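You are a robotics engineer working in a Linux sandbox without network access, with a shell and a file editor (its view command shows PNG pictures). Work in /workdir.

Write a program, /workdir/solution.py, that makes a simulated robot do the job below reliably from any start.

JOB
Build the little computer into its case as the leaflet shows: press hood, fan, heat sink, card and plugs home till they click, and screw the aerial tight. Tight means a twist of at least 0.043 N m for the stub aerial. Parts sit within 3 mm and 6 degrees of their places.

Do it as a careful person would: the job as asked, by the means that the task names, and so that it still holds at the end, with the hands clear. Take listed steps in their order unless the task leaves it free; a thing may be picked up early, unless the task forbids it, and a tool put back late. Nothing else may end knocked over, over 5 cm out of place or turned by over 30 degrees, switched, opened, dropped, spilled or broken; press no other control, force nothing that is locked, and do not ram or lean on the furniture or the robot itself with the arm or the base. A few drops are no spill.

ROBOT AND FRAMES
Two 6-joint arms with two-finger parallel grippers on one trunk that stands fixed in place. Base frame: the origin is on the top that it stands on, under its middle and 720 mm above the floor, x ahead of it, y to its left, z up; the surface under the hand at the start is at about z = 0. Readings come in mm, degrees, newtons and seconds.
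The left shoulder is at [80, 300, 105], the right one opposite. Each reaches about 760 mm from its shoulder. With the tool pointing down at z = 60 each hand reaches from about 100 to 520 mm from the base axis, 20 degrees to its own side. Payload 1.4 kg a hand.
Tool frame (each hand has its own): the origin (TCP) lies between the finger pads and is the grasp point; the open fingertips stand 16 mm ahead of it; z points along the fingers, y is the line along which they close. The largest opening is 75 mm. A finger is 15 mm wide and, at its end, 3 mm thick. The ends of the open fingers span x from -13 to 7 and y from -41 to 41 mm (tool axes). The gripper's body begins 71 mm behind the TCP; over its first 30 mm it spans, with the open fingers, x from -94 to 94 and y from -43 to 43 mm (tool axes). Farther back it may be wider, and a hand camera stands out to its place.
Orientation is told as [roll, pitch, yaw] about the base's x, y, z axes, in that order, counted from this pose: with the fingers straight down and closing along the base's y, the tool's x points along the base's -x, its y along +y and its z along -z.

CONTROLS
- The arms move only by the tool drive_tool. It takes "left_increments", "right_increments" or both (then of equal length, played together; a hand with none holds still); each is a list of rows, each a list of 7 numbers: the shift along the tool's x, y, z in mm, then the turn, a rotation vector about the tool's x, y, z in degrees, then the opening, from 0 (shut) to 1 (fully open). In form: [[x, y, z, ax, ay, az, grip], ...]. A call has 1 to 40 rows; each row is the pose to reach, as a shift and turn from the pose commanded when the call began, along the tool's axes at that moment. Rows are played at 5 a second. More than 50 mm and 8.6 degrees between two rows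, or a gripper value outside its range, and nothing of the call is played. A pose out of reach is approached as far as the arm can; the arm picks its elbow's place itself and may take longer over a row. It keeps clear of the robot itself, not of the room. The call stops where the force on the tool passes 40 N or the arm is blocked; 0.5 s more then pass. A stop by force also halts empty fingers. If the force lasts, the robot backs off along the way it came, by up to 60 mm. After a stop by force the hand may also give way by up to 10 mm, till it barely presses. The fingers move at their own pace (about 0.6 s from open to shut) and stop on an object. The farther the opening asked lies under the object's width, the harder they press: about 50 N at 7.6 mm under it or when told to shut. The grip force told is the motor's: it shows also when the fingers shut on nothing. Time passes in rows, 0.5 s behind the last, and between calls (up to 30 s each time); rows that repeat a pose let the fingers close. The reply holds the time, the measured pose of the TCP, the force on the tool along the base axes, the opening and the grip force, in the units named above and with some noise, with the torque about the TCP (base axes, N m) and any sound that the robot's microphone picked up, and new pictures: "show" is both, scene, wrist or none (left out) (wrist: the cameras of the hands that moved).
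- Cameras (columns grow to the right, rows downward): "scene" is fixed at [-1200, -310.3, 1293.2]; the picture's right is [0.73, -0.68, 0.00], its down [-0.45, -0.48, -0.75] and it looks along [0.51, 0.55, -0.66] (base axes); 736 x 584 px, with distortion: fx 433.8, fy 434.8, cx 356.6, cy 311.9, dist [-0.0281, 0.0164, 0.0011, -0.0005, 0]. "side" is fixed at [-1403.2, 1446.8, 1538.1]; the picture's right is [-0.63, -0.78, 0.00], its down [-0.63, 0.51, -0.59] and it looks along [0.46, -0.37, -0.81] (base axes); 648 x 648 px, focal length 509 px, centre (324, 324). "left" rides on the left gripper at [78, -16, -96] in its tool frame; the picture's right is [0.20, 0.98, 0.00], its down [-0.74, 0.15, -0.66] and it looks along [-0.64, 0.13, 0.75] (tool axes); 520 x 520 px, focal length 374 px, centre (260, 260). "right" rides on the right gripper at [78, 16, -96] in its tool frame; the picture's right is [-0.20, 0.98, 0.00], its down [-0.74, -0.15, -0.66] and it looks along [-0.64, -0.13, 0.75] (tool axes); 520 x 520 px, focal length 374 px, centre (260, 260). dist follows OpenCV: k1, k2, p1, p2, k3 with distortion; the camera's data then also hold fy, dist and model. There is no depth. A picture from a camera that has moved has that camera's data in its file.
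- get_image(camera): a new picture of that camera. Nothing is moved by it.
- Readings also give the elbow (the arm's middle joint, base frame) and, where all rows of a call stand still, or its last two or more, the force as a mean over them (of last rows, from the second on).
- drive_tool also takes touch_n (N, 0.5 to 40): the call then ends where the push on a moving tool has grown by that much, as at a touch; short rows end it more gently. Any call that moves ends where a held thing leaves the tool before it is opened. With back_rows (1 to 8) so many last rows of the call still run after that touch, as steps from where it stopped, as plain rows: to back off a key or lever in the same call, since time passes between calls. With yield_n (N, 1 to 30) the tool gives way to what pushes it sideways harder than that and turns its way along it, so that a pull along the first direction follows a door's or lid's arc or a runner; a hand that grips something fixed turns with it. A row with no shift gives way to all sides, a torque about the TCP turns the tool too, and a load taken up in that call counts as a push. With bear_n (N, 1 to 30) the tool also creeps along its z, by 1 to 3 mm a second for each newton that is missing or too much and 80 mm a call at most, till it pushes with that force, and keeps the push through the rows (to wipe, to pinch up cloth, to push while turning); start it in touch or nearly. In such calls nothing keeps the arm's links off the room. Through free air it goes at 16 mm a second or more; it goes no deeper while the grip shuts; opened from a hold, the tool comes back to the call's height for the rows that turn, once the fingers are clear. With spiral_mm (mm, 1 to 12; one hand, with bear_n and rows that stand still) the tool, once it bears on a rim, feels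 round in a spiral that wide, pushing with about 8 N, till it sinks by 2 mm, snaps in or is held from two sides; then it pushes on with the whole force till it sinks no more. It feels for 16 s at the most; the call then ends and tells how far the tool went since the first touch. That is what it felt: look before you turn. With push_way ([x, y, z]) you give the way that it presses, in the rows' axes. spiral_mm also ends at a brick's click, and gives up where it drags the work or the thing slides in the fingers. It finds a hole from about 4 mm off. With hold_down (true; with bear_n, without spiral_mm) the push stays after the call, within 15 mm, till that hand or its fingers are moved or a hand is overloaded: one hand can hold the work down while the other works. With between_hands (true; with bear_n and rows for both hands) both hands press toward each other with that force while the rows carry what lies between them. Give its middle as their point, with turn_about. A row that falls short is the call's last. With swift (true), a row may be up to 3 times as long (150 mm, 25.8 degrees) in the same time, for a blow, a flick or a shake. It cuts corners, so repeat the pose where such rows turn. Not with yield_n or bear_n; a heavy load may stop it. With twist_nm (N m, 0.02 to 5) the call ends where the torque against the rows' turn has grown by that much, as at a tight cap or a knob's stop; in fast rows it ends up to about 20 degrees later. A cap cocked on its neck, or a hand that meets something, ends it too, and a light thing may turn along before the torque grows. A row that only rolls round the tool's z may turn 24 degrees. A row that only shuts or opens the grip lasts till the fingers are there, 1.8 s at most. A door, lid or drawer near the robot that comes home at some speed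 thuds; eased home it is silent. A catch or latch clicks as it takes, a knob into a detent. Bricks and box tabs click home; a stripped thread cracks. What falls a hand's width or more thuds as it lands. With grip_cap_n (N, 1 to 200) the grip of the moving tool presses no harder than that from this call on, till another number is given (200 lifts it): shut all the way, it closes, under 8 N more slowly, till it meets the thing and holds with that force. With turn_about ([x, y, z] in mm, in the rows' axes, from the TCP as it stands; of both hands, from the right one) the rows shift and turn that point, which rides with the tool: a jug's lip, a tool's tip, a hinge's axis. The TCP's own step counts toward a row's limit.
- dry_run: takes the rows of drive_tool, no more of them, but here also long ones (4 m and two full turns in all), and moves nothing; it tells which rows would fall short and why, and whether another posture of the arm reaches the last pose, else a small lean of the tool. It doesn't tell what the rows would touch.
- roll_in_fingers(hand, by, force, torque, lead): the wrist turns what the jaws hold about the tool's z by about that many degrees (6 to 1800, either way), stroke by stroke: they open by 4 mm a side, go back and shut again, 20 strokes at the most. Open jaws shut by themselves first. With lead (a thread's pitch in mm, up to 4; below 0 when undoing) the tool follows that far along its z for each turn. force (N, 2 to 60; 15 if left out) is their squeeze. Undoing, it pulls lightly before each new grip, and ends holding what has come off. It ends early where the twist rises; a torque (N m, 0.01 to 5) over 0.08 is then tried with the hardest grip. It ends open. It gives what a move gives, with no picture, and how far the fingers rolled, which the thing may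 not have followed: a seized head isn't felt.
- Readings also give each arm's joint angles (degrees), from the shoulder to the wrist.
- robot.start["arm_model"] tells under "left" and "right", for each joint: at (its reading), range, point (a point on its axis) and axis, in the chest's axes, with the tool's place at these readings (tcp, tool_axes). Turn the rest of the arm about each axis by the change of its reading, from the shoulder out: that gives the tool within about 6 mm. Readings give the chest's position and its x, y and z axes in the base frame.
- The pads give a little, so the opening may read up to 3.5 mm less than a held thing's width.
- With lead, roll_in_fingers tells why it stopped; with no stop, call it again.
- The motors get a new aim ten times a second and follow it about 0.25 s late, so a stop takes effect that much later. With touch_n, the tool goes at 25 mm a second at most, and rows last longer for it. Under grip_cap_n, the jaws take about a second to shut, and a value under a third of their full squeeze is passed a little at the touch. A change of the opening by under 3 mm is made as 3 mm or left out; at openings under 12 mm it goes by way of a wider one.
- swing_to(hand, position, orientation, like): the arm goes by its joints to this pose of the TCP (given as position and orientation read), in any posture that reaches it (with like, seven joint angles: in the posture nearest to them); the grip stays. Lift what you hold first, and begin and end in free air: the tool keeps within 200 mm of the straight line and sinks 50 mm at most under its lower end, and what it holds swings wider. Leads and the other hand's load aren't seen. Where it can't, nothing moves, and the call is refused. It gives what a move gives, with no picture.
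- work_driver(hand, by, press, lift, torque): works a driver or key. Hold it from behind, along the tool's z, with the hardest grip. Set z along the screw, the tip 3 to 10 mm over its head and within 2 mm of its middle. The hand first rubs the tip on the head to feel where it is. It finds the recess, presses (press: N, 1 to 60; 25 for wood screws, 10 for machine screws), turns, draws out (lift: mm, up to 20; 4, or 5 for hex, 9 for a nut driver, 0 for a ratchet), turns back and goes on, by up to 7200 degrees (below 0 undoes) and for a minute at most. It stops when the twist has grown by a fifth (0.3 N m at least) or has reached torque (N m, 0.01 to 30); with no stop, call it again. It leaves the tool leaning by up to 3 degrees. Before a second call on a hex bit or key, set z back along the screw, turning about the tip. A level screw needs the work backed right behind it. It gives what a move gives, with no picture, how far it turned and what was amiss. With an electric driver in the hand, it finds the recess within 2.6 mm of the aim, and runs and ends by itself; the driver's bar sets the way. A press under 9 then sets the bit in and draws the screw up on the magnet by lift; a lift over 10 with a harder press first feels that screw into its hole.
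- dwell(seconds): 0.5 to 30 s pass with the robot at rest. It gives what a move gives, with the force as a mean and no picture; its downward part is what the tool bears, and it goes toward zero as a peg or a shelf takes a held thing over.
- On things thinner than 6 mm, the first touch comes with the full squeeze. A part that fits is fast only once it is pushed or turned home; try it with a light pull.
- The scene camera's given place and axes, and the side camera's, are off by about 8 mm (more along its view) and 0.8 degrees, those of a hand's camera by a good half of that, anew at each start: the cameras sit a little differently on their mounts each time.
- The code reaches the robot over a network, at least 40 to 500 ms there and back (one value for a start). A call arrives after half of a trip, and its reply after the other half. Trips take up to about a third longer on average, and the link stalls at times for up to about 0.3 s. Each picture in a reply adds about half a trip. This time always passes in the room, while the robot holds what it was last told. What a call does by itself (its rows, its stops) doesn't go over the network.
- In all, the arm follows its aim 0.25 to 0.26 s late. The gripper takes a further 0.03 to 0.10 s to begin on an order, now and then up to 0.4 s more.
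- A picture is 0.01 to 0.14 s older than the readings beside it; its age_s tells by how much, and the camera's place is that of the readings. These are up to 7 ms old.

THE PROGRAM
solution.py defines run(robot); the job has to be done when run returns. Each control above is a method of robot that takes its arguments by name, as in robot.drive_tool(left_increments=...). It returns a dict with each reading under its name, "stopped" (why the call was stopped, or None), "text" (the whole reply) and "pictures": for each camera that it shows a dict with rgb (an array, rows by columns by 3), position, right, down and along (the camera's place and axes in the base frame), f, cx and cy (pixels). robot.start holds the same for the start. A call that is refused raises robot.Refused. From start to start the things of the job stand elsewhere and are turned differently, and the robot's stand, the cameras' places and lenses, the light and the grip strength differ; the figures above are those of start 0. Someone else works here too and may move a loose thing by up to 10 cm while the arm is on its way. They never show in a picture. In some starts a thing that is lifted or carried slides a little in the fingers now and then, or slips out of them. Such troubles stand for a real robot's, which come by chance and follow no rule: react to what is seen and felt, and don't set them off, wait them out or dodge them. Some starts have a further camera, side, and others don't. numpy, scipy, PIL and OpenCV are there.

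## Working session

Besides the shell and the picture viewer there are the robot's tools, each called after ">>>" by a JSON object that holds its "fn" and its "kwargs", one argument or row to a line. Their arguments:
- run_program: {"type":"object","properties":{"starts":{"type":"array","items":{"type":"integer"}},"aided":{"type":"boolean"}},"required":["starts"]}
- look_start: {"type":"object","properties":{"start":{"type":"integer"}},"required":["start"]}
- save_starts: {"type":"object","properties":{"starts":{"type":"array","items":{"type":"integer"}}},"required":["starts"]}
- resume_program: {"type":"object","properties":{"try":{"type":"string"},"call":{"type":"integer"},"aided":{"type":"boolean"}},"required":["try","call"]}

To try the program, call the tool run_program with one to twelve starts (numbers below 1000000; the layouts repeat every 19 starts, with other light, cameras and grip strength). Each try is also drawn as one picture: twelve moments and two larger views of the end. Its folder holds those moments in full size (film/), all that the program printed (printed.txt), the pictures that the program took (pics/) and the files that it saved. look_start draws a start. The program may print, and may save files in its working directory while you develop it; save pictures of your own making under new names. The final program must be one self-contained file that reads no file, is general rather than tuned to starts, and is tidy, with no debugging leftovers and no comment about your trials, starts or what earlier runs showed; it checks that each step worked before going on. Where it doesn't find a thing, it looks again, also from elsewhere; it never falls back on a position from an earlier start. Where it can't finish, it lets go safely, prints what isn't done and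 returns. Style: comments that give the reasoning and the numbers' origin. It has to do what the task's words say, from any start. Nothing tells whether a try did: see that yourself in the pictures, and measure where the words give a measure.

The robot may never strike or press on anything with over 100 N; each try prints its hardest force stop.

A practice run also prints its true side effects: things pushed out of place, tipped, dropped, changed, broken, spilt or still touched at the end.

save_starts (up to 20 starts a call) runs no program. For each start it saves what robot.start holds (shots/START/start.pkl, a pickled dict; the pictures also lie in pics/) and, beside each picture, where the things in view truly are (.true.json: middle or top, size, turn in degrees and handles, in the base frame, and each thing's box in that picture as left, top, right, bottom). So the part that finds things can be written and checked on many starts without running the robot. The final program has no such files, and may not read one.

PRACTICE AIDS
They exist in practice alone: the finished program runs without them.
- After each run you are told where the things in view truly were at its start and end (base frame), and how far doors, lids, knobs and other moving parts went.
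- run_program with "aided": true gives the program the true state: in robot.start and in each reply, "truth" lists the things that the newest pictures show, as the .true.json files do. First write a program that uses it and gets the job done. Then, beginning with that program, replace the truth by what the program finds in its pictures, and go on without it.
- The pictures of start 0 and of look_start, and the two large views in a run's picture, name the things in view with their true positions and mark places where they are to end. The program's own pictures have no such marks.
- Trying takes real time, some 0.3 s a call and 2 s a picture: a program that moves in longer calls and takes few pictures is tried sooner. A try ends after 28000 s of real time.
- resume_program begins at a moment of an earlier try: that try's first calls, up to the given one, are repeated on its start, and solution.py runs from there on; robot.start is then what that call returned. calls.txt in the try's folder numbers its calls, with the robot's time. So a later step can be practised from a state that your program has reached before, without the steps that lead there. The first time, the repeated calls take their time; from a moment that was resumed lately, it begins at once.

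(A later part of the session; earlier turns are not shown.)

```bash
cd /workdir; wc -l src/*
```

```text
   97 src/p0_head.py
  229 src/p1_shapes.py
  192 src/p2_vision.py
  323 src/p3_arm.py
  284 src/p4_cell.py
  177 src/p5_find.py
  164 src/p6_plan.py
  378 src/p7_job.py
 1844 total
Run 016: built-in spiral (3 mm, 8 N) does not move the part at all (friction). Misses land flat: fan 5.0, card 5.1, aerial ~6.2, plugs ~10. Radial drift in straight descents = J3/J4 out of step + slip after contact -> final descent by shoulder (J2) alone.
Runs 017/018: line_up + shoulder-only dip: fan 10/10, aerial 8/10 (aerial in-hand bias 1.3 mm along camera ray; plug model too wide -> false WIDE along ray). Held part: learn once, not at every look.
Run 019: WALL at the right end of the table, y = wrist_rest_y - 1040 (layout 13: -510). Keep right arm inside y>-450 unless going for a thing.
```

```bash
cd /workdir; cat src/p7_job.py
```

```text
# ---------------------------------------------------------------------------------------------
# The job.

class Job(Planner):
    # Where to aim in turn, in the tool's x and y, if a part that looks lined up does not go in.
    # Its place in the fingers is least sure along x, toward the camera.
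    ASIDES = ((0, 0), (0, 0), (1, 0), (-1, 0), (0, 0.9), (0, -0.9), (1.9, 0), (-1.9, 0), (1, 1), (-1, -1), (1, -1), (-1, 1))

    def __init__(self, robot):
        super().__init__(robot)
        self.origin = None  # a plan that puts the held part back
        self.tight = False

    def top_of(self, name):
        return carry(self.belief.where(name), PARTS[name].shape.sparse)[:, 2].max()

    def seat_of(self, plan):
        return self.belief.where(plan.host) @ plan.seat

    def over(self, side, goal, rise, slant=False, **options):
        self.park(OTHER[side])
        self.travel(side, self.above(side, goal, rise, slant), show="wrist", **options)

    def behold(self, side, name):
        """Measures a part and what it stands on; one of the two must be seen."""
        names = self.hosts(name) + [name]
        if len(self.look(side, *names)) == len(names):
            raise self.lose(name)

    # --- Taking a part.

    def straddle(self, part, hold):
        """Brings the open fingers down on both sides of the part."""
        side, arm, belief = hold.side, self.arms[hold.side], self.belief
        # The fingers line up just over the part's top, where a landing's swing touches nothing.
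        rise, slant = self.clearing(part, hold), self.is_loose(part)
        self.over(side, belief.where(part.name) @ hold.grasp, rise, slant, grip=(hold.width + self.SPARE) / WIDEST)
        for i in range(10):
            self.behold(side, part.name)
            hover = self.reach(side, raised(belief.where(part.name) @ hold.grasp, rise, slant), lean=25, margin=5)
            error = diff(belief.tool_at(side, hover), belief.where(side))
            print("  hover", error.round(2), arm.surprise.round(2))  #D
            if norm(error[:2]) > 1.8 + 0.2 * i or abs(error[2]) > 3 + 0.2 * i or norm(error[3:]) > 1.8 + 0.2 * i:
                self.land(side, hover, slant, show="wrist")
                continue
            for j in range(3):
                self.glide(side, belief.where(part.name) @ hold.grasp, show="wrist")
                self.behold(side, part.name)
                error = diff(belief.where(part.name) @ hold.grasp, belief.where(side))
                print("  down", error.round(2), arm.surprise.round(2), arm.reply[side + "_ft_force"])  #D
                if norm(error[:2]) < 2.6 + 0.4 * j + 0.1 * i and abs(error[2]) < 2.5 + 0.6 * j and norm(error[3:]) < 4:
                    return
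                if abs(error[1]) > 5 or error[2] < -7:  # a finger may stand on the part
                    break
            self.withdraw(side, part.name)
        raise Trouble(f"the fingers do not get round the {part.name}")

    def check_grip(self, side):
        """The pads give, so the opening reads up to 3.5 mm less than the part's width."""
        opening = self.arms[side].opening
        if not self.hold.width - 4.2 < opening < self.hold.width + 2:
            raise Trouble(f"the fingers stand {opening} mm apart, for a part of {self.hold.width}")

    def pick(self, part, hold):
        side, arm, belief = hold.side, self.arms[hold.side], self.belief
        self.hold = hold
        self.straddle(part, hold)
        self.origin = Plan(0, hold, belief.parent[part.name], belief.local[part.name])
        arm.drive([arm.aim] * 2, grip=0, grip_cap_n=200, show="wrist")
        self.check_grip(side)
        belief.attach(part.name, side)
        self.held[side] = part.name
        self.stir(part.name, self.CLOSING)
        self.look(side, part.name)
        self.glide(side, raised(belief.where(side), 25, self.origin.host == "table"), show="wrist")
        self.check_grip(side)
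        self.look(side, part.name)
        print("  lifted", arm.opening, diff(inv(hold.grasp), belief.local[part.name]).round(2), arm.surprise.round(2))  #D

    def stir(self, name, spread):
        self.belief.loosen(name, self.in_fingers(name, spread))
        self.stirred.add(name)

    # --- Putting it in.

    def offset(self, part, plan):
        """Looks how far the part is from its seat, in the seat's axes."""
        side, around = plan.hold.side, ["base"] + [name for name in ("board", "hood") if name in self.seated]
        if self.held[side]:
            self.check_grip(side)
        missing = self.look(side, *around, part.name)
        if set(around) <= set(missing):
            raise self.lose("base")
        error = diff(self.seat_of(plan), self.belief.where(part.name))
        print("  offset", part.name, error.round(2), missing, self.arms[side].surprise.round(2), self.arms[side].reply[side + "_ft_force"], self.arms[side].reply["time_s"])  #D
        return error

    def line_up(self, part, plan, aside):
        """Brings the held part to hang where the shoulder alone will swing it onto its place, and
        returns its height. Each landing scatters by about 0.6 mm, so it is repeated until one is good."""
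        side, arm, belief = plan.hold.side, self.arms[plan.hold.side], self.belief
        for i in range(14):
            error, local = self.offset(part, plan), belief.local[part.name]
            goal = flat(*belief.where(side)[:2, :2] @ aside) @ self.seat_of(plan) @ flat(z=part.lead)
            miss = diff(goal, belief.tool_at(side, arm.swing(arm.joints, local[:3, 3], error[2] - part.lead)) @ local)
            if part.turns == ROUND:
                miss[5] = 0
            print("  miss", miss.round(2))  #D
            if norm(miss[:2]) < part.play + 0.05 * i and abs(error[2] - part.lead - self.HOVER) < 3 and norm(miss[3:]) < 1.2 + 0.08 * i:
                return error[2]
            # The first landing at a new place may be 5 mm off, so it keeps clear of everything.
            if error[2] > part.clear - 5 and (error[2] > part.clear + 6 or norm(error[:2]) > 2.5 + norm(aside) or arm.push() > 6):
                joints = self.reach(side, flat(z=part.clear - part.lead) @ goal @ inv(local))
            else:
                joints = arm.swing(self.reach(side, goal @ inv(local)), local[:3, 3], -self.HOVER)
            self.land(side, joints, show="wrist")
        raise Trouble(f"the {part.name} does not come to hang over its place")

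    def touched(self, name):
        """A touch may shift the base on the table, and the part in the fingers."""
        self.belief.loosen("base", (0.3, 0.3, 0.02, 0.02, 0.02, 0.2))
        self.stir(name, self.PRESSED)

    def dip(self, side, drop):
        """Lowers the held part by the shoulder alone: several joints would not keep in step. Where
        it meets something, each mm that is left over presses with about 0.7 N."""
        arm = self.arms[side]
        rows = [arm.swing(arm.aimed(), self.foot(side), d) for d in np.linspace(0, drop, int(drop / 3) + 2)[1:]]
        self.bear(side, rows + rows[-1:] * 2, show="wrist")
        self.touched(self.held[side])

    def lower(self, side, goal):
        """Sinks the held part to this pose at 20 mm a second, and lets it bear with about 4 N."""
        arm, local = self.arms[side], self.belief.local[self.held[side]]
        rows = self.line_to(side, flat(z=-1) @ goal @ inv(local), 4)
        self.bear(side, rows + [rows[-1] + arm.load(rows[-1], local[:3, 3], 3)] * 3, show="wrist")
        self.touched(self.held[side])

    def press(self, side):
        """Presses the held part straight down, harder and harder, until something clicks.
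        Push fits need up to 24 N; the gears' give costs a tenth of what is asked."""
        arm, clicks, start = self.arms[side], self.arms[side].clicks, self.arms[side].joints
        for low, high in ((4, 20), (20, 27), (27, 34)):
            loads = [arm.load(start, self.foot(side), force) for force in (*np.linspace(low, high, 5)[1:], high, high)]
            self.bear(side, [start + load + arm.LAG * np.clip(load, -1, 1) for load in loads])
            print("  press", high, arm.reply[side + "_ft_force"], (arm.joints - start).round(1))  #D
            if arm.clicks > clicks or arm.reply["stopped"]:
                break
        self.touched(self.held[side])

    def relax(self, side):
        """Takes the push off, or the hand would plunge when it lets go."""
        for _ in range(3):
            self.bear(side, [self.arms[side].joints] * 2, show="wrist")
            print("  relaxed", self.arms[side].reply[side + "_ft_force"])  #D
            if self.arms[side].push() < 6:
                break

    def insert(self, part, plan):
        """Puts the held part on its pins, socket or stud, and presses it till it clicks."""
        side, arm, belief = plan.hold.side, self.arms[plan.hold.side], self.belief
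        goal = self.seat_of(plan) @ inv(belief.local[part.name])
        self.over(side, goal, part.clear)
        clicks = arm.clicks
        for aside in np.array(self.ASIDES):
            height = self.line_up(part, plan, aside)
            self.dip(side, height - part.lead + 6)
            error = self.offset(part, plan)
            print("  DIPPED", part.name, aside, error.round(1))  #D
            if error[2] < part.caught and norm(error[:2]) < 2.5:
                if part.lead > 6 and error[2] > part.rest + 1.5:
                    self.lower(side, self.seat_of(plan) @ flat(z=part.rest))
                if part.clicks and arm.clicks == clicks:
                    self.press(side)
                self.relax(side)
                error = self.offset(part, plan)
                if arm.clicks > clicks if part.clicks else error[2] < part.rest + 2:
                    return
            print("RETRY", part.name)  #D
            self.glide(side, flat(z=part.lead + self.HOVER + 3 - error[2]) @ belief.where(side), show="wrist")
        raise Trouble(f"the {part.name} does not go in")

    # --- Letting go.

    def withdraw(self, side, name):
        """Draws the open fingers up clear of the part."""
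        tool = self.belief.where(side)
        self.glide(side, raised(tool, self.top_of(name) + 15 - carry(tool, TIPS)[2], self.is_loose(PARTS[name])), show="wrist")

    def release(self, side, host):
        arm, belief, name = self.arms[side], self.belief, self.held[side]
        belief.attach(name, host)
        belief.loosen(name, self.play_of(name) / 4)
        self.held[side] = None
        arm.drive([arm.aim] * 2, grip=(self.hold.width + 7) / WIDEST)
        self.withdraw(side, name)

    def settle(self, part, plan):
        """Lets go of a part that is home, and looks that it stays there."""
        self.release(plan.hold.side, part.host)
        error = self.offset(part, plan) - np.eye(6)[2] * part.rest
        if norm(error[:3]) > 3 or norm(error[3:5 if part.turns == ROUND else 6]) > 6:
            raise Trouble(f"the {part.name} sits {norm(error[:3]):.1f} mm and {norm(error[3:]):.1f} degrees off")
        self.belief.put(part.name, part.host, plan.seat @ flat(z=part.rest), (0.3, 0.3, 0.2, 0.3, 0.3, 0.4))
        self.seated.append(part.name)

    def set_down(self, part, plan):
        """Stands the held part on the table, or back in the holder."""
        side, belief = plan.hold.side, self.belief
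        goal = self.seat_of(plan) @ inv(belief.local[part.name])
        self.over(side, goal, 25)
        for height in (25, 14):
            self.look(side, *[name for name in ("holder", part.name) if name in (plan.host, part.name)])
            self.land(side, self.reach(side, flat(z=height) @ self.seat_of(plan) @ inv(belief.local[part.name])), show="wrist")
        # With nothing else in view the table's height is in doubt by some mm, so the part is felt down.
        for depth in (2, 6, 10):
            self.lower(side, flat(z=-depth) @ self.seat_of(plan))
            print("  set down", depth, diff(self.seat_of(plan), belief.where(part.name)).round(1), self.arms[side].push())  #D
            if diff(self.seat_of(plan), belief.where(part.name))[2] > -depth:
                break
        self.relax(side)
        self.release(side, plan.host)
        if plan.host == "table":
            self.stand_on_table(part.name, belief.where(part.name), 5)

    # --- The aerial.

    def round_aerial(self, side, yaw):
        return Hold(side, flat(0, 0, PARTS["aerial"].holds[0][2] + 2, yaw) @ DOWN @ pose(-TIPS), 10.8)

    def stroke_room(self):
        """The hand, and the yaws from and to which it can best turn round the aerial: up to 160 degrees."""
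        at, options = self.belief.where("aerial"), []
        for side in self.arms:
            eases = [self.ease(PARTS["aerial"], self.round_aerial(side, yaw), at, 0, self.SPARE) for yaw in range(0, 360, 20)] * 2
            for first, count in itertools.product(range(18), range(2, 9)):
                least = min(eases[first:first + count + 1])
                if least > 1:
                    options.append((count + least / 4, side, 20 * (first + count), 20 * first))
        if not options:
            raise Trouble("no hand can turn round the aerial")
        return max(options)[1:]

    def stroke(self, side, grasps, squeeze):
        """One stroke clockwise with a light push, and back with open fingers. Returns the twist at
        its end; with no squeeze, that is the wrist's own friction."""
        arm, belief = self.arms[side], self.belief
        poses = [belief.where("aerial") @ grasp for grasp in grasps]
        if squeeze:
            arm.drive([arm.aim] * 2, grip=0, grip_cap_n=squeeze)
            self.check_grip(side)
        self.bear(side, [row + arm.load(row, TIPS, 3 * bool(squeeze)) for row in self.rows_through(side, poses[1:])])
        twist = arm.reply[side + "_wrist_torque"][2]
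        print("  stroke", squeeze, twist, arm.opening, arm.reply[side + "_ft_force"])  #D
        self.bear(side, [arm.joints])
        arm.drive([arm.aim] * 2, grip=(self.hold.width + 11) / WIDEST)
        rows = self.rows_through(side, poses[-2::-1])
        self.play(side, rows[:1], rows[1:] + rows[-1:] * 3, show="wrist")
        belief.loosen("aerial", (0.1, 0.1, 0.4, 0.3, 0.3, 0))
        self.look(side, "base", "hood", "aerial")
        print("  back", diff(poses[0], belief.where(side)).round(1), arm.surprise.round(2), belief.local["aerial"][:3, 3].round(1))  #D
        return twist

    def screw(self):
        """Turns the aerial down stroke by stroke; its thread has three turns. The fingers limit the
        twist: squeezing with about 24 N they slip on it at some 0.12 N m, far under what strips it."""
        side, start, end = self.stroke_room()
        grasps = [self.round_aerial(side, yaw).grasp for yaw in np.linspace(start, end, int(np.ceil((start - end) / 7)) + 1)]
        self.hold = self.round_aerial(side, start)
        self.straddle(PARTS["aerial"], self.hold)
        friction, twists = self.stroke(side, grasps, 0), []
        for turned in range(0, 7 * 360, start - end):
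            twists.append(self.stroke(side, grasps, 20 if turned < 5 * 360 else 40) - friction)
            # The reading scatters by 0.015 N m: two strokes must show well over the 0.043 that is asked.
            if len(twists) > 1 and min(twists[-2:]) > 0.075:
                self.tight = True
                break
        self.withdraw(side, "aerial")
        print("SCREWED", turned, friction, np.round(twists, 2))  #D
        if not self.tight:
            raise Trouble("the aerial does not get tight")

    # --- From the first look to the last.

    def begin(self):
        for side in self.arms:
            self.see_fingers(side, self.picture(side))
        for side in self.arms:
            self.play(side, [self.PARKED])
        self.survey()
        self.robot.mark(self, "surveyed")  #D

    def advance(self, part):
        """Brings one part from wherever it is into its place."""
        for name in self.wanted():
            if not self.merits[name] and name in ("base", "holder" if part.name in IN_HOLDER else part.name):
                raise Missing(f"the {name} is nowhere to be seen")
        for _ in range(3):
            if part.name in self.seated:
                break
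            plan = self.choose(part)
            print("PLAN", part.name, plan.hold.side, plan.hold.width, plan.hold.lean, plan.host, round(plan.merit, 1))  #D
            if part.name not in self.held.values():
                self.pick(part, plan.hold)
                self.robot.mark(self, part.name[:4] + "_picked")  #D
            if plan.host == "table":
                self.set_down(part, plan)
            else:
                self.insert(part, plan)
                self.settle(part, plan)
                self.robot.mark(self, part.name[:4] + "_done")  #D
        if part.name not in self.seated:
            raise Trouble(f"the {part.name} finds no place to be taken from")
        if part.name == "aerial":
            self.screw()

    def recover(self, keep):
        """Gets the hands out of trouble: up into free air, and empty unless they keep their load."""
        for side, arm in self.arms.items():
            name = self.held[side]
            arm.steady()
            if name:
                arm.drive([arm.aim] * 3)  # fingers that have lost their part take a moment to shut
                if arm.opening < self.hold.width - 4.2:
                    self.dropped(side)
            elif self.hold and self.hold.side == side and arm.grip < 0.01 < arm.opening - 1:
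                arm.drive([arm.aim] * 2, grip=(self.hold.width + self.SPARE) / WIDEST)
            tool = self.belief.where(side)
            if tool[2, 3] < 135:
                self.play(side, self.leg(side, arm.joints, 140))
            if self.held[side] and not keep:
                self.set_down(PARTS[name], self.origin)

    def dropped(self, side):
        name, self.held[side] = self.held[side], None
        self.stand_on_table(name, self.belief.where(name), 60)
        self.merits[name] = 0.0

    def install(self, part):
        self.hold, self.failed, trouble = None, [], None
        for _ in range(6):
            try:
                if trouble:
                    self.recover(keep=isinstance(trouble, Missing))
                    if isinstance(trouble, Missing) or not all(self.merits.values()):
                        self.survey()
                return self.advance(part)
            except Trouble as new:
                print(f"Trouble with the {part.name}: {new}.")
                trouble = new
                if self.hold and not isinstance(new, Missing):
                    self.failed.append(self.hold)
        raise Trouble(f"the {part.name} has failed six times")

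    def finish(self):
        """Leaves the hands empty and clear, as far as that can be done safely."""
        for action in (lambda: self.recover(keep=False), lambda: self.park("left"), lambda: self.park("right")):
            try:
                action()
            except Trouble as trouble:
                print(f"While clearing the hands: {trouble}.")


def run(robot):
    job = Job(robot)
    parts = [part for part in PARTS.values() if part.host]
    try:
        job.begin()
        for part in parts:
            job.install(part)
    except Trouble as trouble:
        print(f"Giving up: {trouble}.")
    job.finish()
    undone = [f"the {part.name} is not in its place" for part in parts if part.name not in job.seated]
    undone += [] if job.tight else ["the aerial is not tight"]
    print("Not done: " + "; ".join(undone) + "." if undone else "Done: all parts are in, and the aerial is tight.")
```

```bash
cd /workdir; cat src/p0_head.py src/p4_cell.py
```

```text
"""Build the little computer into its case, in the leaflet's order.

The arms' readings are off by millimetres and degrees, far more than the parts' chamfers allow.
So everything is done by sight: edge models of the parts are fitted to the hand cameras' pictures,
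and one Kalman filter turns these fits into the places of the parts and the errors of the arms.
A part is lined up over its place in one picture with that place, pressed home, and looked at again.
Lengths are in mm and angles in degrees throughout.
"""
import functools
import itertools
from dataclasses import dataclass

import cv2
import numpy as np
from scipy.optimize import nnls

cv2.setNumThreads(1)


class Trouble(Exception):
    """A step that did not work; the message says what was seen or felt."""


class Missing(Trouble):
    """A thing is not where it was, and has to be looked for."""


# ---------------------------------------------------------------------------------------------
# Rigid motions, as 4 x 4 matrices. A small one is also a 6-vector: shift, then rotation vector.

def pose(shift=(0, 0, 0), turn=(0, 0, 0)):
    m = np.eye(4)
    m[:3, :3] = cv2.Rodrigues(np.radians(np.array(turn, float)))[0]
    m[:3, 3] = shift
    return m


def frame(axes, origin):
    """A pose from axes (as columns) that were told with rounding."""
    u, _, v = np.linalg.svd(axes)
    m = pose(origin)
    m[:3, :3] = u @ v
    return m


def flat(x=0.0, y=0.0, z=0.0, yaw=0.0):
    return pose((x, y, z), (0, 0, yaw))


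def inv(m):
    out = np.eye(4)
    out[:3, :3] = m[:3, :3].T
    out[:3, 3] = -m[:3, :3].T @ m[:3, 3]
    return out


def step(d):
    return pose(d[:3], d[3:])


def diff(a, b):
    """The 6-vector d, in the axes of a, with a @ step(d) = b."""
    m = inv(a) @ b
    return np.concatenate([m[:3, 3], np.degrees(cv2.Rodrigues(m[:3, :3])[0].ravel())])


def adjoint(m):
    """Carries a small motion from the frame m into the frame that m is given in."""
    out = np.zeros((6, 6))
    out[:3, :3] = out[3:, 3:] = m[:3, :3]
    out[:3, 3:] = np.radians(np.cross(m[:3, 3], m[:3, :3].T).T)
    return out


def carry(m, points):
    return points @ m[:3, :3].T + m[:3, 3]


def norm(v):
    return np.linalg.norm(v, axis=-1)


def unit(v):
    return v / np.maximum(norm(v), 1e-12)[..., None]


def wrap(angle):
    return (angle + 180) % 360 - 180


def raised(tool, rise, slant=False):
    """The tool so much higher: straight over where it is, or with slant back along its fingers."""
    return pose(rise * tool[:3, 2] / min(tool[2, 2], -0.5) if slant else (0, 0, rise)) @ tool


DOWN = pose(turn=(0, 180, 0))  # the tool at roll, pitch and yaw 0
WIDEST = 75.0  # the opening at grip 1


# ---------------------------------------------------------------------------------------------
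# The parts, in the leaflet's order.

@dataclass
class Part:
    name: str
    shape: Shape
    host: str = None      # what it goes onto ...
    seat: tuple = None    # ... and where, in the host's frame
    turns: tuple = (0,)   # the yaws in which it fits there
    clear: float = 0.0    # how far over its seat it is well clear of everything
    lead: float = 0.0     # how far over its seat it stays when it misses its pins, socket or stud
    caught: float = 0.0   # how far it must have sunk to be pressed; sink and card hardly sink unpressed
    play: float = 0.7     # how well it is lined up: about half of what its chamfers catch
    holds: tuple = ()     # x, y, height of the fingertips, yaw of the closing line from y, width
    clicks: bool = True
    rest: float = 0.0     # how far over its seat it is let go


HALVES, QUARTERS, ROUND = (0, 180), (0, 90, 180, 270), tuple(range(0, 360, 30))
PARTS = {part.name: part for part in (
    Part("base", base_shape()),
    Part("holder", holder_shape()),
    # The board lies too flat to take by its edges: its two USB sockets make a handle.
    Part("board", board_shape(), "base", (0, 0, 15.9), (0,), 22, 6.5, 3.7, 0.8,
         ((22, -9.5, 7, 0, 25.7), (22, -8.5, 6.5, 90, 16)), clicks=False),
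    Part("heat sink", sink_shape(), "board", (-18, -8, 1.9), QUARTERS, 19, 4, 4, 0.55, ((0, 0, 5, 0, 22), (0, 0, 5, 90, 22))),
    Part("card", card_shape(), "board", (-14, 19, 1.9), HALVES, 21, 5.5, 5.5, 0.6, ((0, 0, 12, 0, 4.7), (0, 0, 10, 90, 33))),
    Part("hood", hood_shape(), "base", (0, 0, 10), (0,), 24, 8, 5.5, 0.9, ((0, 0, 24, 0, 58.7),)),
    Part("fan", fan_shape(), "hood", (-18, -8, 37.8), QUARTERS, 21, 5.3, 3.7, 0.55, ((0, 0, 4, 0, 34), (0, 0, 4, 90, 34))),
    Part("aerial", aerial_shape(), "board", (26, 18, 8.7), ROUND, 28, 7, 4.2, 0.6,
         tuple((0, 0, 41, yaw, 10.8) for yaw in ROUND[:6]), clicks=False, rest=3),
    Part("receiver", plug_shape(49.3), "board", (22.05, 0, 2.9), HALVES, 28, 11, 8, 0.6, ((0, 0, 35, 90, 18), (0, 0, 35, 0, 8.5))),
    Part("stick", plug_shape(57.3), "board", (22.05, -17, 2.9), HALVES, 28, 11, 8, 0.6, ((0, 0, 43, 90, 18), (0, 0, 43, 0, 8.5))),
)}
IN_HOLDER = {"aerial": (30.2, 20, 11.8), "receiver": (28, -20, 12), "stick": (-28, -20, 12)}
OTHER = {"left": "right", "right": "left"}
TIPS = np.array([-1.5, 0, 16])  # the middle of the fingers' ends, in the tool's frame
# The robot itself: a mast that leans back from a round foot, and the two arms' stands.
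TRUNK = (Shape().turned((0, 0), [(0, 104), (60, 104)]).turned((0, 0), [(60, 80), (100, 80)])
         .hull([level(circle(46), (-2, 0), 100), level(circle(46), (-90, 0), 600)])
         .turned((60, 300), [(0, 70), (100, 70)]).turned((60, -300), [(0, 70), (100, 70)]).done(6))


# ---------------------------------------------------------------------------------------------
# The robot at its table: seeing, and getting about.

class Cell:
    GOOD = 0.45            # the least score of a true fit; false ones of small shapes reach 0.4
    OVERHEAD = 80          # the things about that are not modelled are lower than this
    PARKED = np.array([-15, -10, 104, 80, 90, 0])  # high up and drawn in
    # Maps of the table have cells of 5 mm, with these middles.
    MAP = np.stack(np.meshgrid(np.arange(-200, 801, 5.0), np.arange(-900, 901, 5.0), indexing="ij"), -1)
    # How a part may move in the fingers, in the tool's axes: as they shut, as it is pressed, as it slips.
    CLOSING = (0.4, 1.5, 0.3, 1, 0.7, 1.5)
    PRESSED = (0.25, 0.2, 0.5, 0.4, 1, 0.3)
    SLIPPING = (0.8, 0.3, 4, 0.7, 5, 0.7)

    def __init__(self, robot):
        self.robot = robot
        self.arms = {side: Arm(robot, side) for side in ("left", "right")}
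        self.belief = Belief(self.arms)
        self.held = {side: None for side in self.arms}
        self.seated = []
        self.stirred = set()  # held parts that may have moved in the fingers since they were measured
        self.clutter = np.full(self.MAP.shape[:2], -np.inf)  # how high unknown things may stand

    def known(self):
        return [name for name in PARTS if name in self.belief.parent]

    def picture(self, side):
        """The picture that came with the arm's last move, or else a new one."""
        arm = self.arms[side]
        if side not in arm.reply["pictures"]:
            arm.reply["pictures"] = self.robot.get_image(camera=side)["pictures"]
        self.belief.moved(side)
        return Picture(arm.reply["pictures"][side])

    def hiders(self, side, but):
        """What may hide a shape from this camera, each grown by the doubt about its place."""
        to_eye = inv(self.belief.where(side + " eye"))
        things = [(PARTS[name].shape, to_eye @ self.belief.where(name), 0.3) for name in self.known() if name != but]
        opening = self.arms[side].opening + (3 if self.held[side] == but else 0)  # the pads sink into a held part
        return things + [(hand_shape(round(opening)), to_eye @ self.belief.where(side), 0.8)]

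    def see_fingers(self, side, picture):
        """The open fingers show how the camera sits on its hand."""
        at, slopes = self.belief.relative(side + " eye", side)
        fit = picture.search(hand_shape(self.arms[side].opening), at, slopes @ self.belief.cov @ slopes.T, [])
        if fit.score > 0.5:
            self.belief.learn(side + " eye", side, fit, np.diag(np.square((0.3, 0.3, 0.3, 0.5, 0.5, 0.5))))
        return fit.score > 0.5

    def in_fingers(self, name, spread):
        to_part = adjoint(inv(self.belief.local[name]))
        return to_part @ np.diag(np.square(spread)) @ to_part.T

    def play_of(self, name):
        """How the part may have got away from where it is believed to be, as a covariance."""
        parent = self.belief.parent[name]
        if parent in self.arms:
            return self.in_fingers(name, self.SLIPPING)
        return np.diag(np.square((6, 6, 0.1, 0.05, 0.05, 4) if parent == "table" else (1, 1, 2, 1.5, 1.5, 2)))

    def floor_of(self, name, at):
        """A fit's least error. Rounded edges and highlights shift an outline by some 0.2 mm, which
        on a small part looks like a large change of distance or tilt."""
        shape = PARTS[name].shape
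        ray = (inv(at)[:3, 3] - shape.middle) * 0.25 / shape.radius
        floor = np.diag(np.square([0.1] * 3 + [np.degrees(0.15 / shape.radius)] * 3))
        floor[:3, :3] += np.outer(ray, ray)
        floor[5, 5] += 1e4 * (PARTS[name].turns == ROUND)  # nothing shows a round part's yaw
        to_origin = adjoint(pose(shape.middle))
        return to_origin @ floor @ to_origin.T * (3 if self.belief.parent[name] in self.arms else 1)

    def see(self, side, picture, name):
        """Measures a part in the picture; tells whether it was there."""
        belief, shape, eye = self.belief, PARTS[name].shape, side + " eye"
        at, slopes = belief.relative(eye, name)
        cov, others = slopes @ belief.cov @ slopes.T, self.hiders(side, name)
        fit = picture.search(shape, at, cov + np.diag([0.04] * 6), others, keep=2)
        if fit.score < 0.75 and name not in self.seated:
            wide = picture.search(shape, at, cov + self.play_of(name), others)
            if wide.score > max(fit.score + 0.07, self.GOOD) and wide.pixels > 0.6 * fit.pixels:
                before, after = (picture.project(carry(m, shape.sparse)) for m in (at, wide.at))
                if norm(after - before).mean() > 1.5:
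                    belief.loosen(name, self.play_of(name))
                    self.stirred.add(name)
                    fit = wide
                    print("   WIDE", name)  #D
        self.last = name, fit, others, at  #D
        if fit.score < self.GOOD or fit.pixels < 80:
            return False
        # A held part shows the same side in every picture: a second look would only repeat the errors.
        if belief.parent[name] not in self.arms or name in self.stirred:
            belief.learn(eye, name, fit, self.floor_of(name, at))
        self.stirred.discard(name)
        return True

    def look(self, side, *names):
        """Measures the parts in a new picture; returns those that were not seen."""
        picture = self.picture(side)
        return [name for name in names if not self.see(side, picture, name)]

    def obstacles(self, but=()):
        loads = self.held.values()
        return [(PARTS[name].shape, self.belief.where(name)) for name in self.known()
                if name not in but and name not in loads] + [(TRUNK, np.eye(4))]

    def cells(self, points):
        index = np.round((points[..., :2] - self.MAP[0, 0]) / 5).astype(int)
        return tuple(np.moveaxis(np.clip(index, 0, np.subtract(self.MAP.shape[:2], 1)), -1, 0))

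    def intrusion(self, points):
        """How deep the points may reach into unknown things."""
        return (self.clutter[self.cells(points)] - points[:, 2]).max()

    def is_free(self, side, way, floor, wary):
        """Whether the hand and its load keep over the floor, and 12 mm clear of all, at these joint angles."""
        moving = [(hand_shape(round(self.arms[side].opening)), np.eye(4))]
        if self.held[side]:
            moving.append((PARTS[self.held[side]].shape, self.belief.local[self.held[side]]))
        things = self.obstacles() + [(hand_shape(75), self.belief.where(OTHER[side]))]
        for joints in way:
            tool = self.belief.tool_at(side, joints)
            for shape, local in moving:
                at = tool @ local
                points = carry(at, shape.sparse)
                if points[:, 2].min() < floor or wary and self.intrusion(points) > -10:
                    return False
                if any(gap(shape, at, other, other_at, 12) < (12 if wary else 3) for other, other_at in things):
                    return False
        return True

    def climb(self, side, joints, height, slant=False):
        """Joint angles up from these, until the tool is at this height. Far out, the wrist's
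        range ends, and the tool leans."""
        way, tool = [joints], self.belief.tool_at(side, joints)
        rise = height - tool[2, 3]
        for up in np.linspace(0, rise, int(np.ceil(rise / 25)) + 1)[1:] if rise > 1 else ():
            joints = self.belief.joints_for(side, raised(tool, up, slant), joints, margin=4)
            if joints is None:
                break
            way.append(joints)
        return way

    def leg(self, side, joints, height):
        """The climb at either end of a route. A hand leans to get into a tight or far place,
        and best leaves it along its fingers, where nothing is in the way of that."""
        if self.belief.tool_at(side, joints)[2, 2] > -0.99:
            way = self.climb(side, joints, height, slant=True)
            if self.is_free(side, way[1:], 0, True):
                return way
        return self.climb(side, joints, height)

    def route(self, side, end):
        """A way to these joint angles: up, across at the least height that is free, and down.
        It is given as the stops between which all joints move evenly."""
        arm, refusals = self.arms[side], 0
        far = norm(arm.tool[:2, 3] - arm.forward(end)[:2, 3]) > 40
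        floor = self.OVERHEAD if far else 10
        for wary, height in itertools.product((True, False), range(100 if far else 40, 280, 20)):
            up, down = self.leg(side, arm.joints, height), self.leg(side, end, height)[::-1]
            if not self.is_free(side, [up[-1], down[0]], floor, wary):
                continue
            middle = (up[-1] + down[0]) / 2
            # Straight, drawn in, further out, or by the arm's own side.
            for bend in ([], [middle + (0, -15, 8, 0, 0, 0)], [middle + (0, 12, -16, 0, 0, 0)], [np.r_[self.PARKED[:5], middle[5]]]):
                across = [up[-1]] + bend + [down[0]]
                if min(map(arm.slack, bend), default=1) > 0 and self.is_free(side, arm.through(across, 25), floor, wary):
                    # The arm runs 0.25 s behind and would cut the corners: it waits a row at each.
                    stops = up[1:] + up[1:][-1:] + across[1:] + down[:-1][:1] + down[1:]
                    if arm.passes([arm.forward(joints) for joints in arm.through([arm.aimed()] + stops)]):
                        return stops
                    refusals += 1
            if refusals > 7:
                break
        raise Trouble(f"no free way for the {side} arm")

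    def play(self, side, stops, last=(), **options):
        """Moves through the stops, then plays the rows last."""
        arm = self.arms[side]
        if not arm.follow(arm.through([arm.aimed()] + stops) + list(last), **options):
            raise Trouble(f"the {side} arm was stopped: {arm.reply['stopped'] or 'out of reach'}")

    def reach(self, side, goal, lean=2.0, margin=1):
        """Joint angles for a pose. To keep them so far from their limits, the tool may lean so much."""
        joints = self.belief.joints_for(side, goal)
        if joints is None or self.arms[side].slack(joints) < margin - 1:
            joints = self.belief.joints_for(side, goal, self.arms[side].guess(goal) if joints is None else joints, margin)
        if joints is None or norm(diff(goal, self.belief.tool_at(side, joints))[3:]) > lean:
            raise Trouble(f"the {side} arm cannot reach {goal[:3, 3].round()}")
        return joints

    def above(self, side, goal, rise, slant):
        """Joint angles from which the hand sees the goal, and can come down to it."""
        return self.climb(side, self.reach(side, goal), max(goal[2, 3] + rise + 15, 100), slant)[-1]

    def travel(self, side, joints, **options):
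        self.play(side, self.route(side, joints), [joints] * 2, **options)

    def park(self, side):
        if np.abs(self.arms[side].joints - self.PARKED).max() > 5:
            self.travel(side, self.PARKED)

    def foot(self, side):
        """The point of the tool that comes down first: under the held part, or the fingertips."""
        return self.belief.local[self.held[side]][:3, 3] if self.held[side] else TIPS

    def land(self, side, joints, slant=False, **options):
        """A short, exact move; or a plain one, where the robot itself leaves no room for the run-up."""
        arm = self.arms[side]
        rows = arm.landing(joints, self.foot(side))
        if not arm.passes([arm.forward(q) for q in rows]):
            return self.glide(side, self.belief.tool_at(side, joints), **options)
        rise = self.belief.where(side)[2, 3] - self.belief.tool_at(side, rows[0])[2, 3]
        stops = self.climb(side, joints, self.belief.tool_at(side, joints)[2, 3] + rise, slant)[:0:-1] if rise > 15 else []
        self.play(side, stops + rows[:1], rows[1:], exact=True, **options)

    def rows_through(self, side, poses):
        arm = self.arms[side]
        way = [arm.joints]
        for goal in poses:
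            joints = self.belief.joints_for(side, goal, way[-1], margin=2)
            way.append(way[-1] if joints is None else joints)
        return list(arm.leading(np.array(way)))

    def line_to(self, side, goal, stride):
        start = self.belief.where(side)
        shift = diff(start, goal)
        count = int(np.ceil(max(norm(shift[:3]) / stride, norm(shift[3:]) / 4, 1)))
        return self.rows_through(side, [start @ step(shift * (i + 1) / count) for i in range(count)])

    def glide(self, side, goal, stride=8, **options):
        """A straight move at close quarters."""
        rows = self.line_to(side, goal, stride)
        self.play(side, rows[:1], rows[1:] + rows[-1:] * 2, **options)

    def bear(self, side, rows, **options):
        """Plays rows in touch with something, where the joints' lag tells nothing of the aim."""
        arm = self.arms[side]
        return arm.drive([arm.forward(joints) for joints in arm.through([arm.aimed()] + rows)], **options)
```

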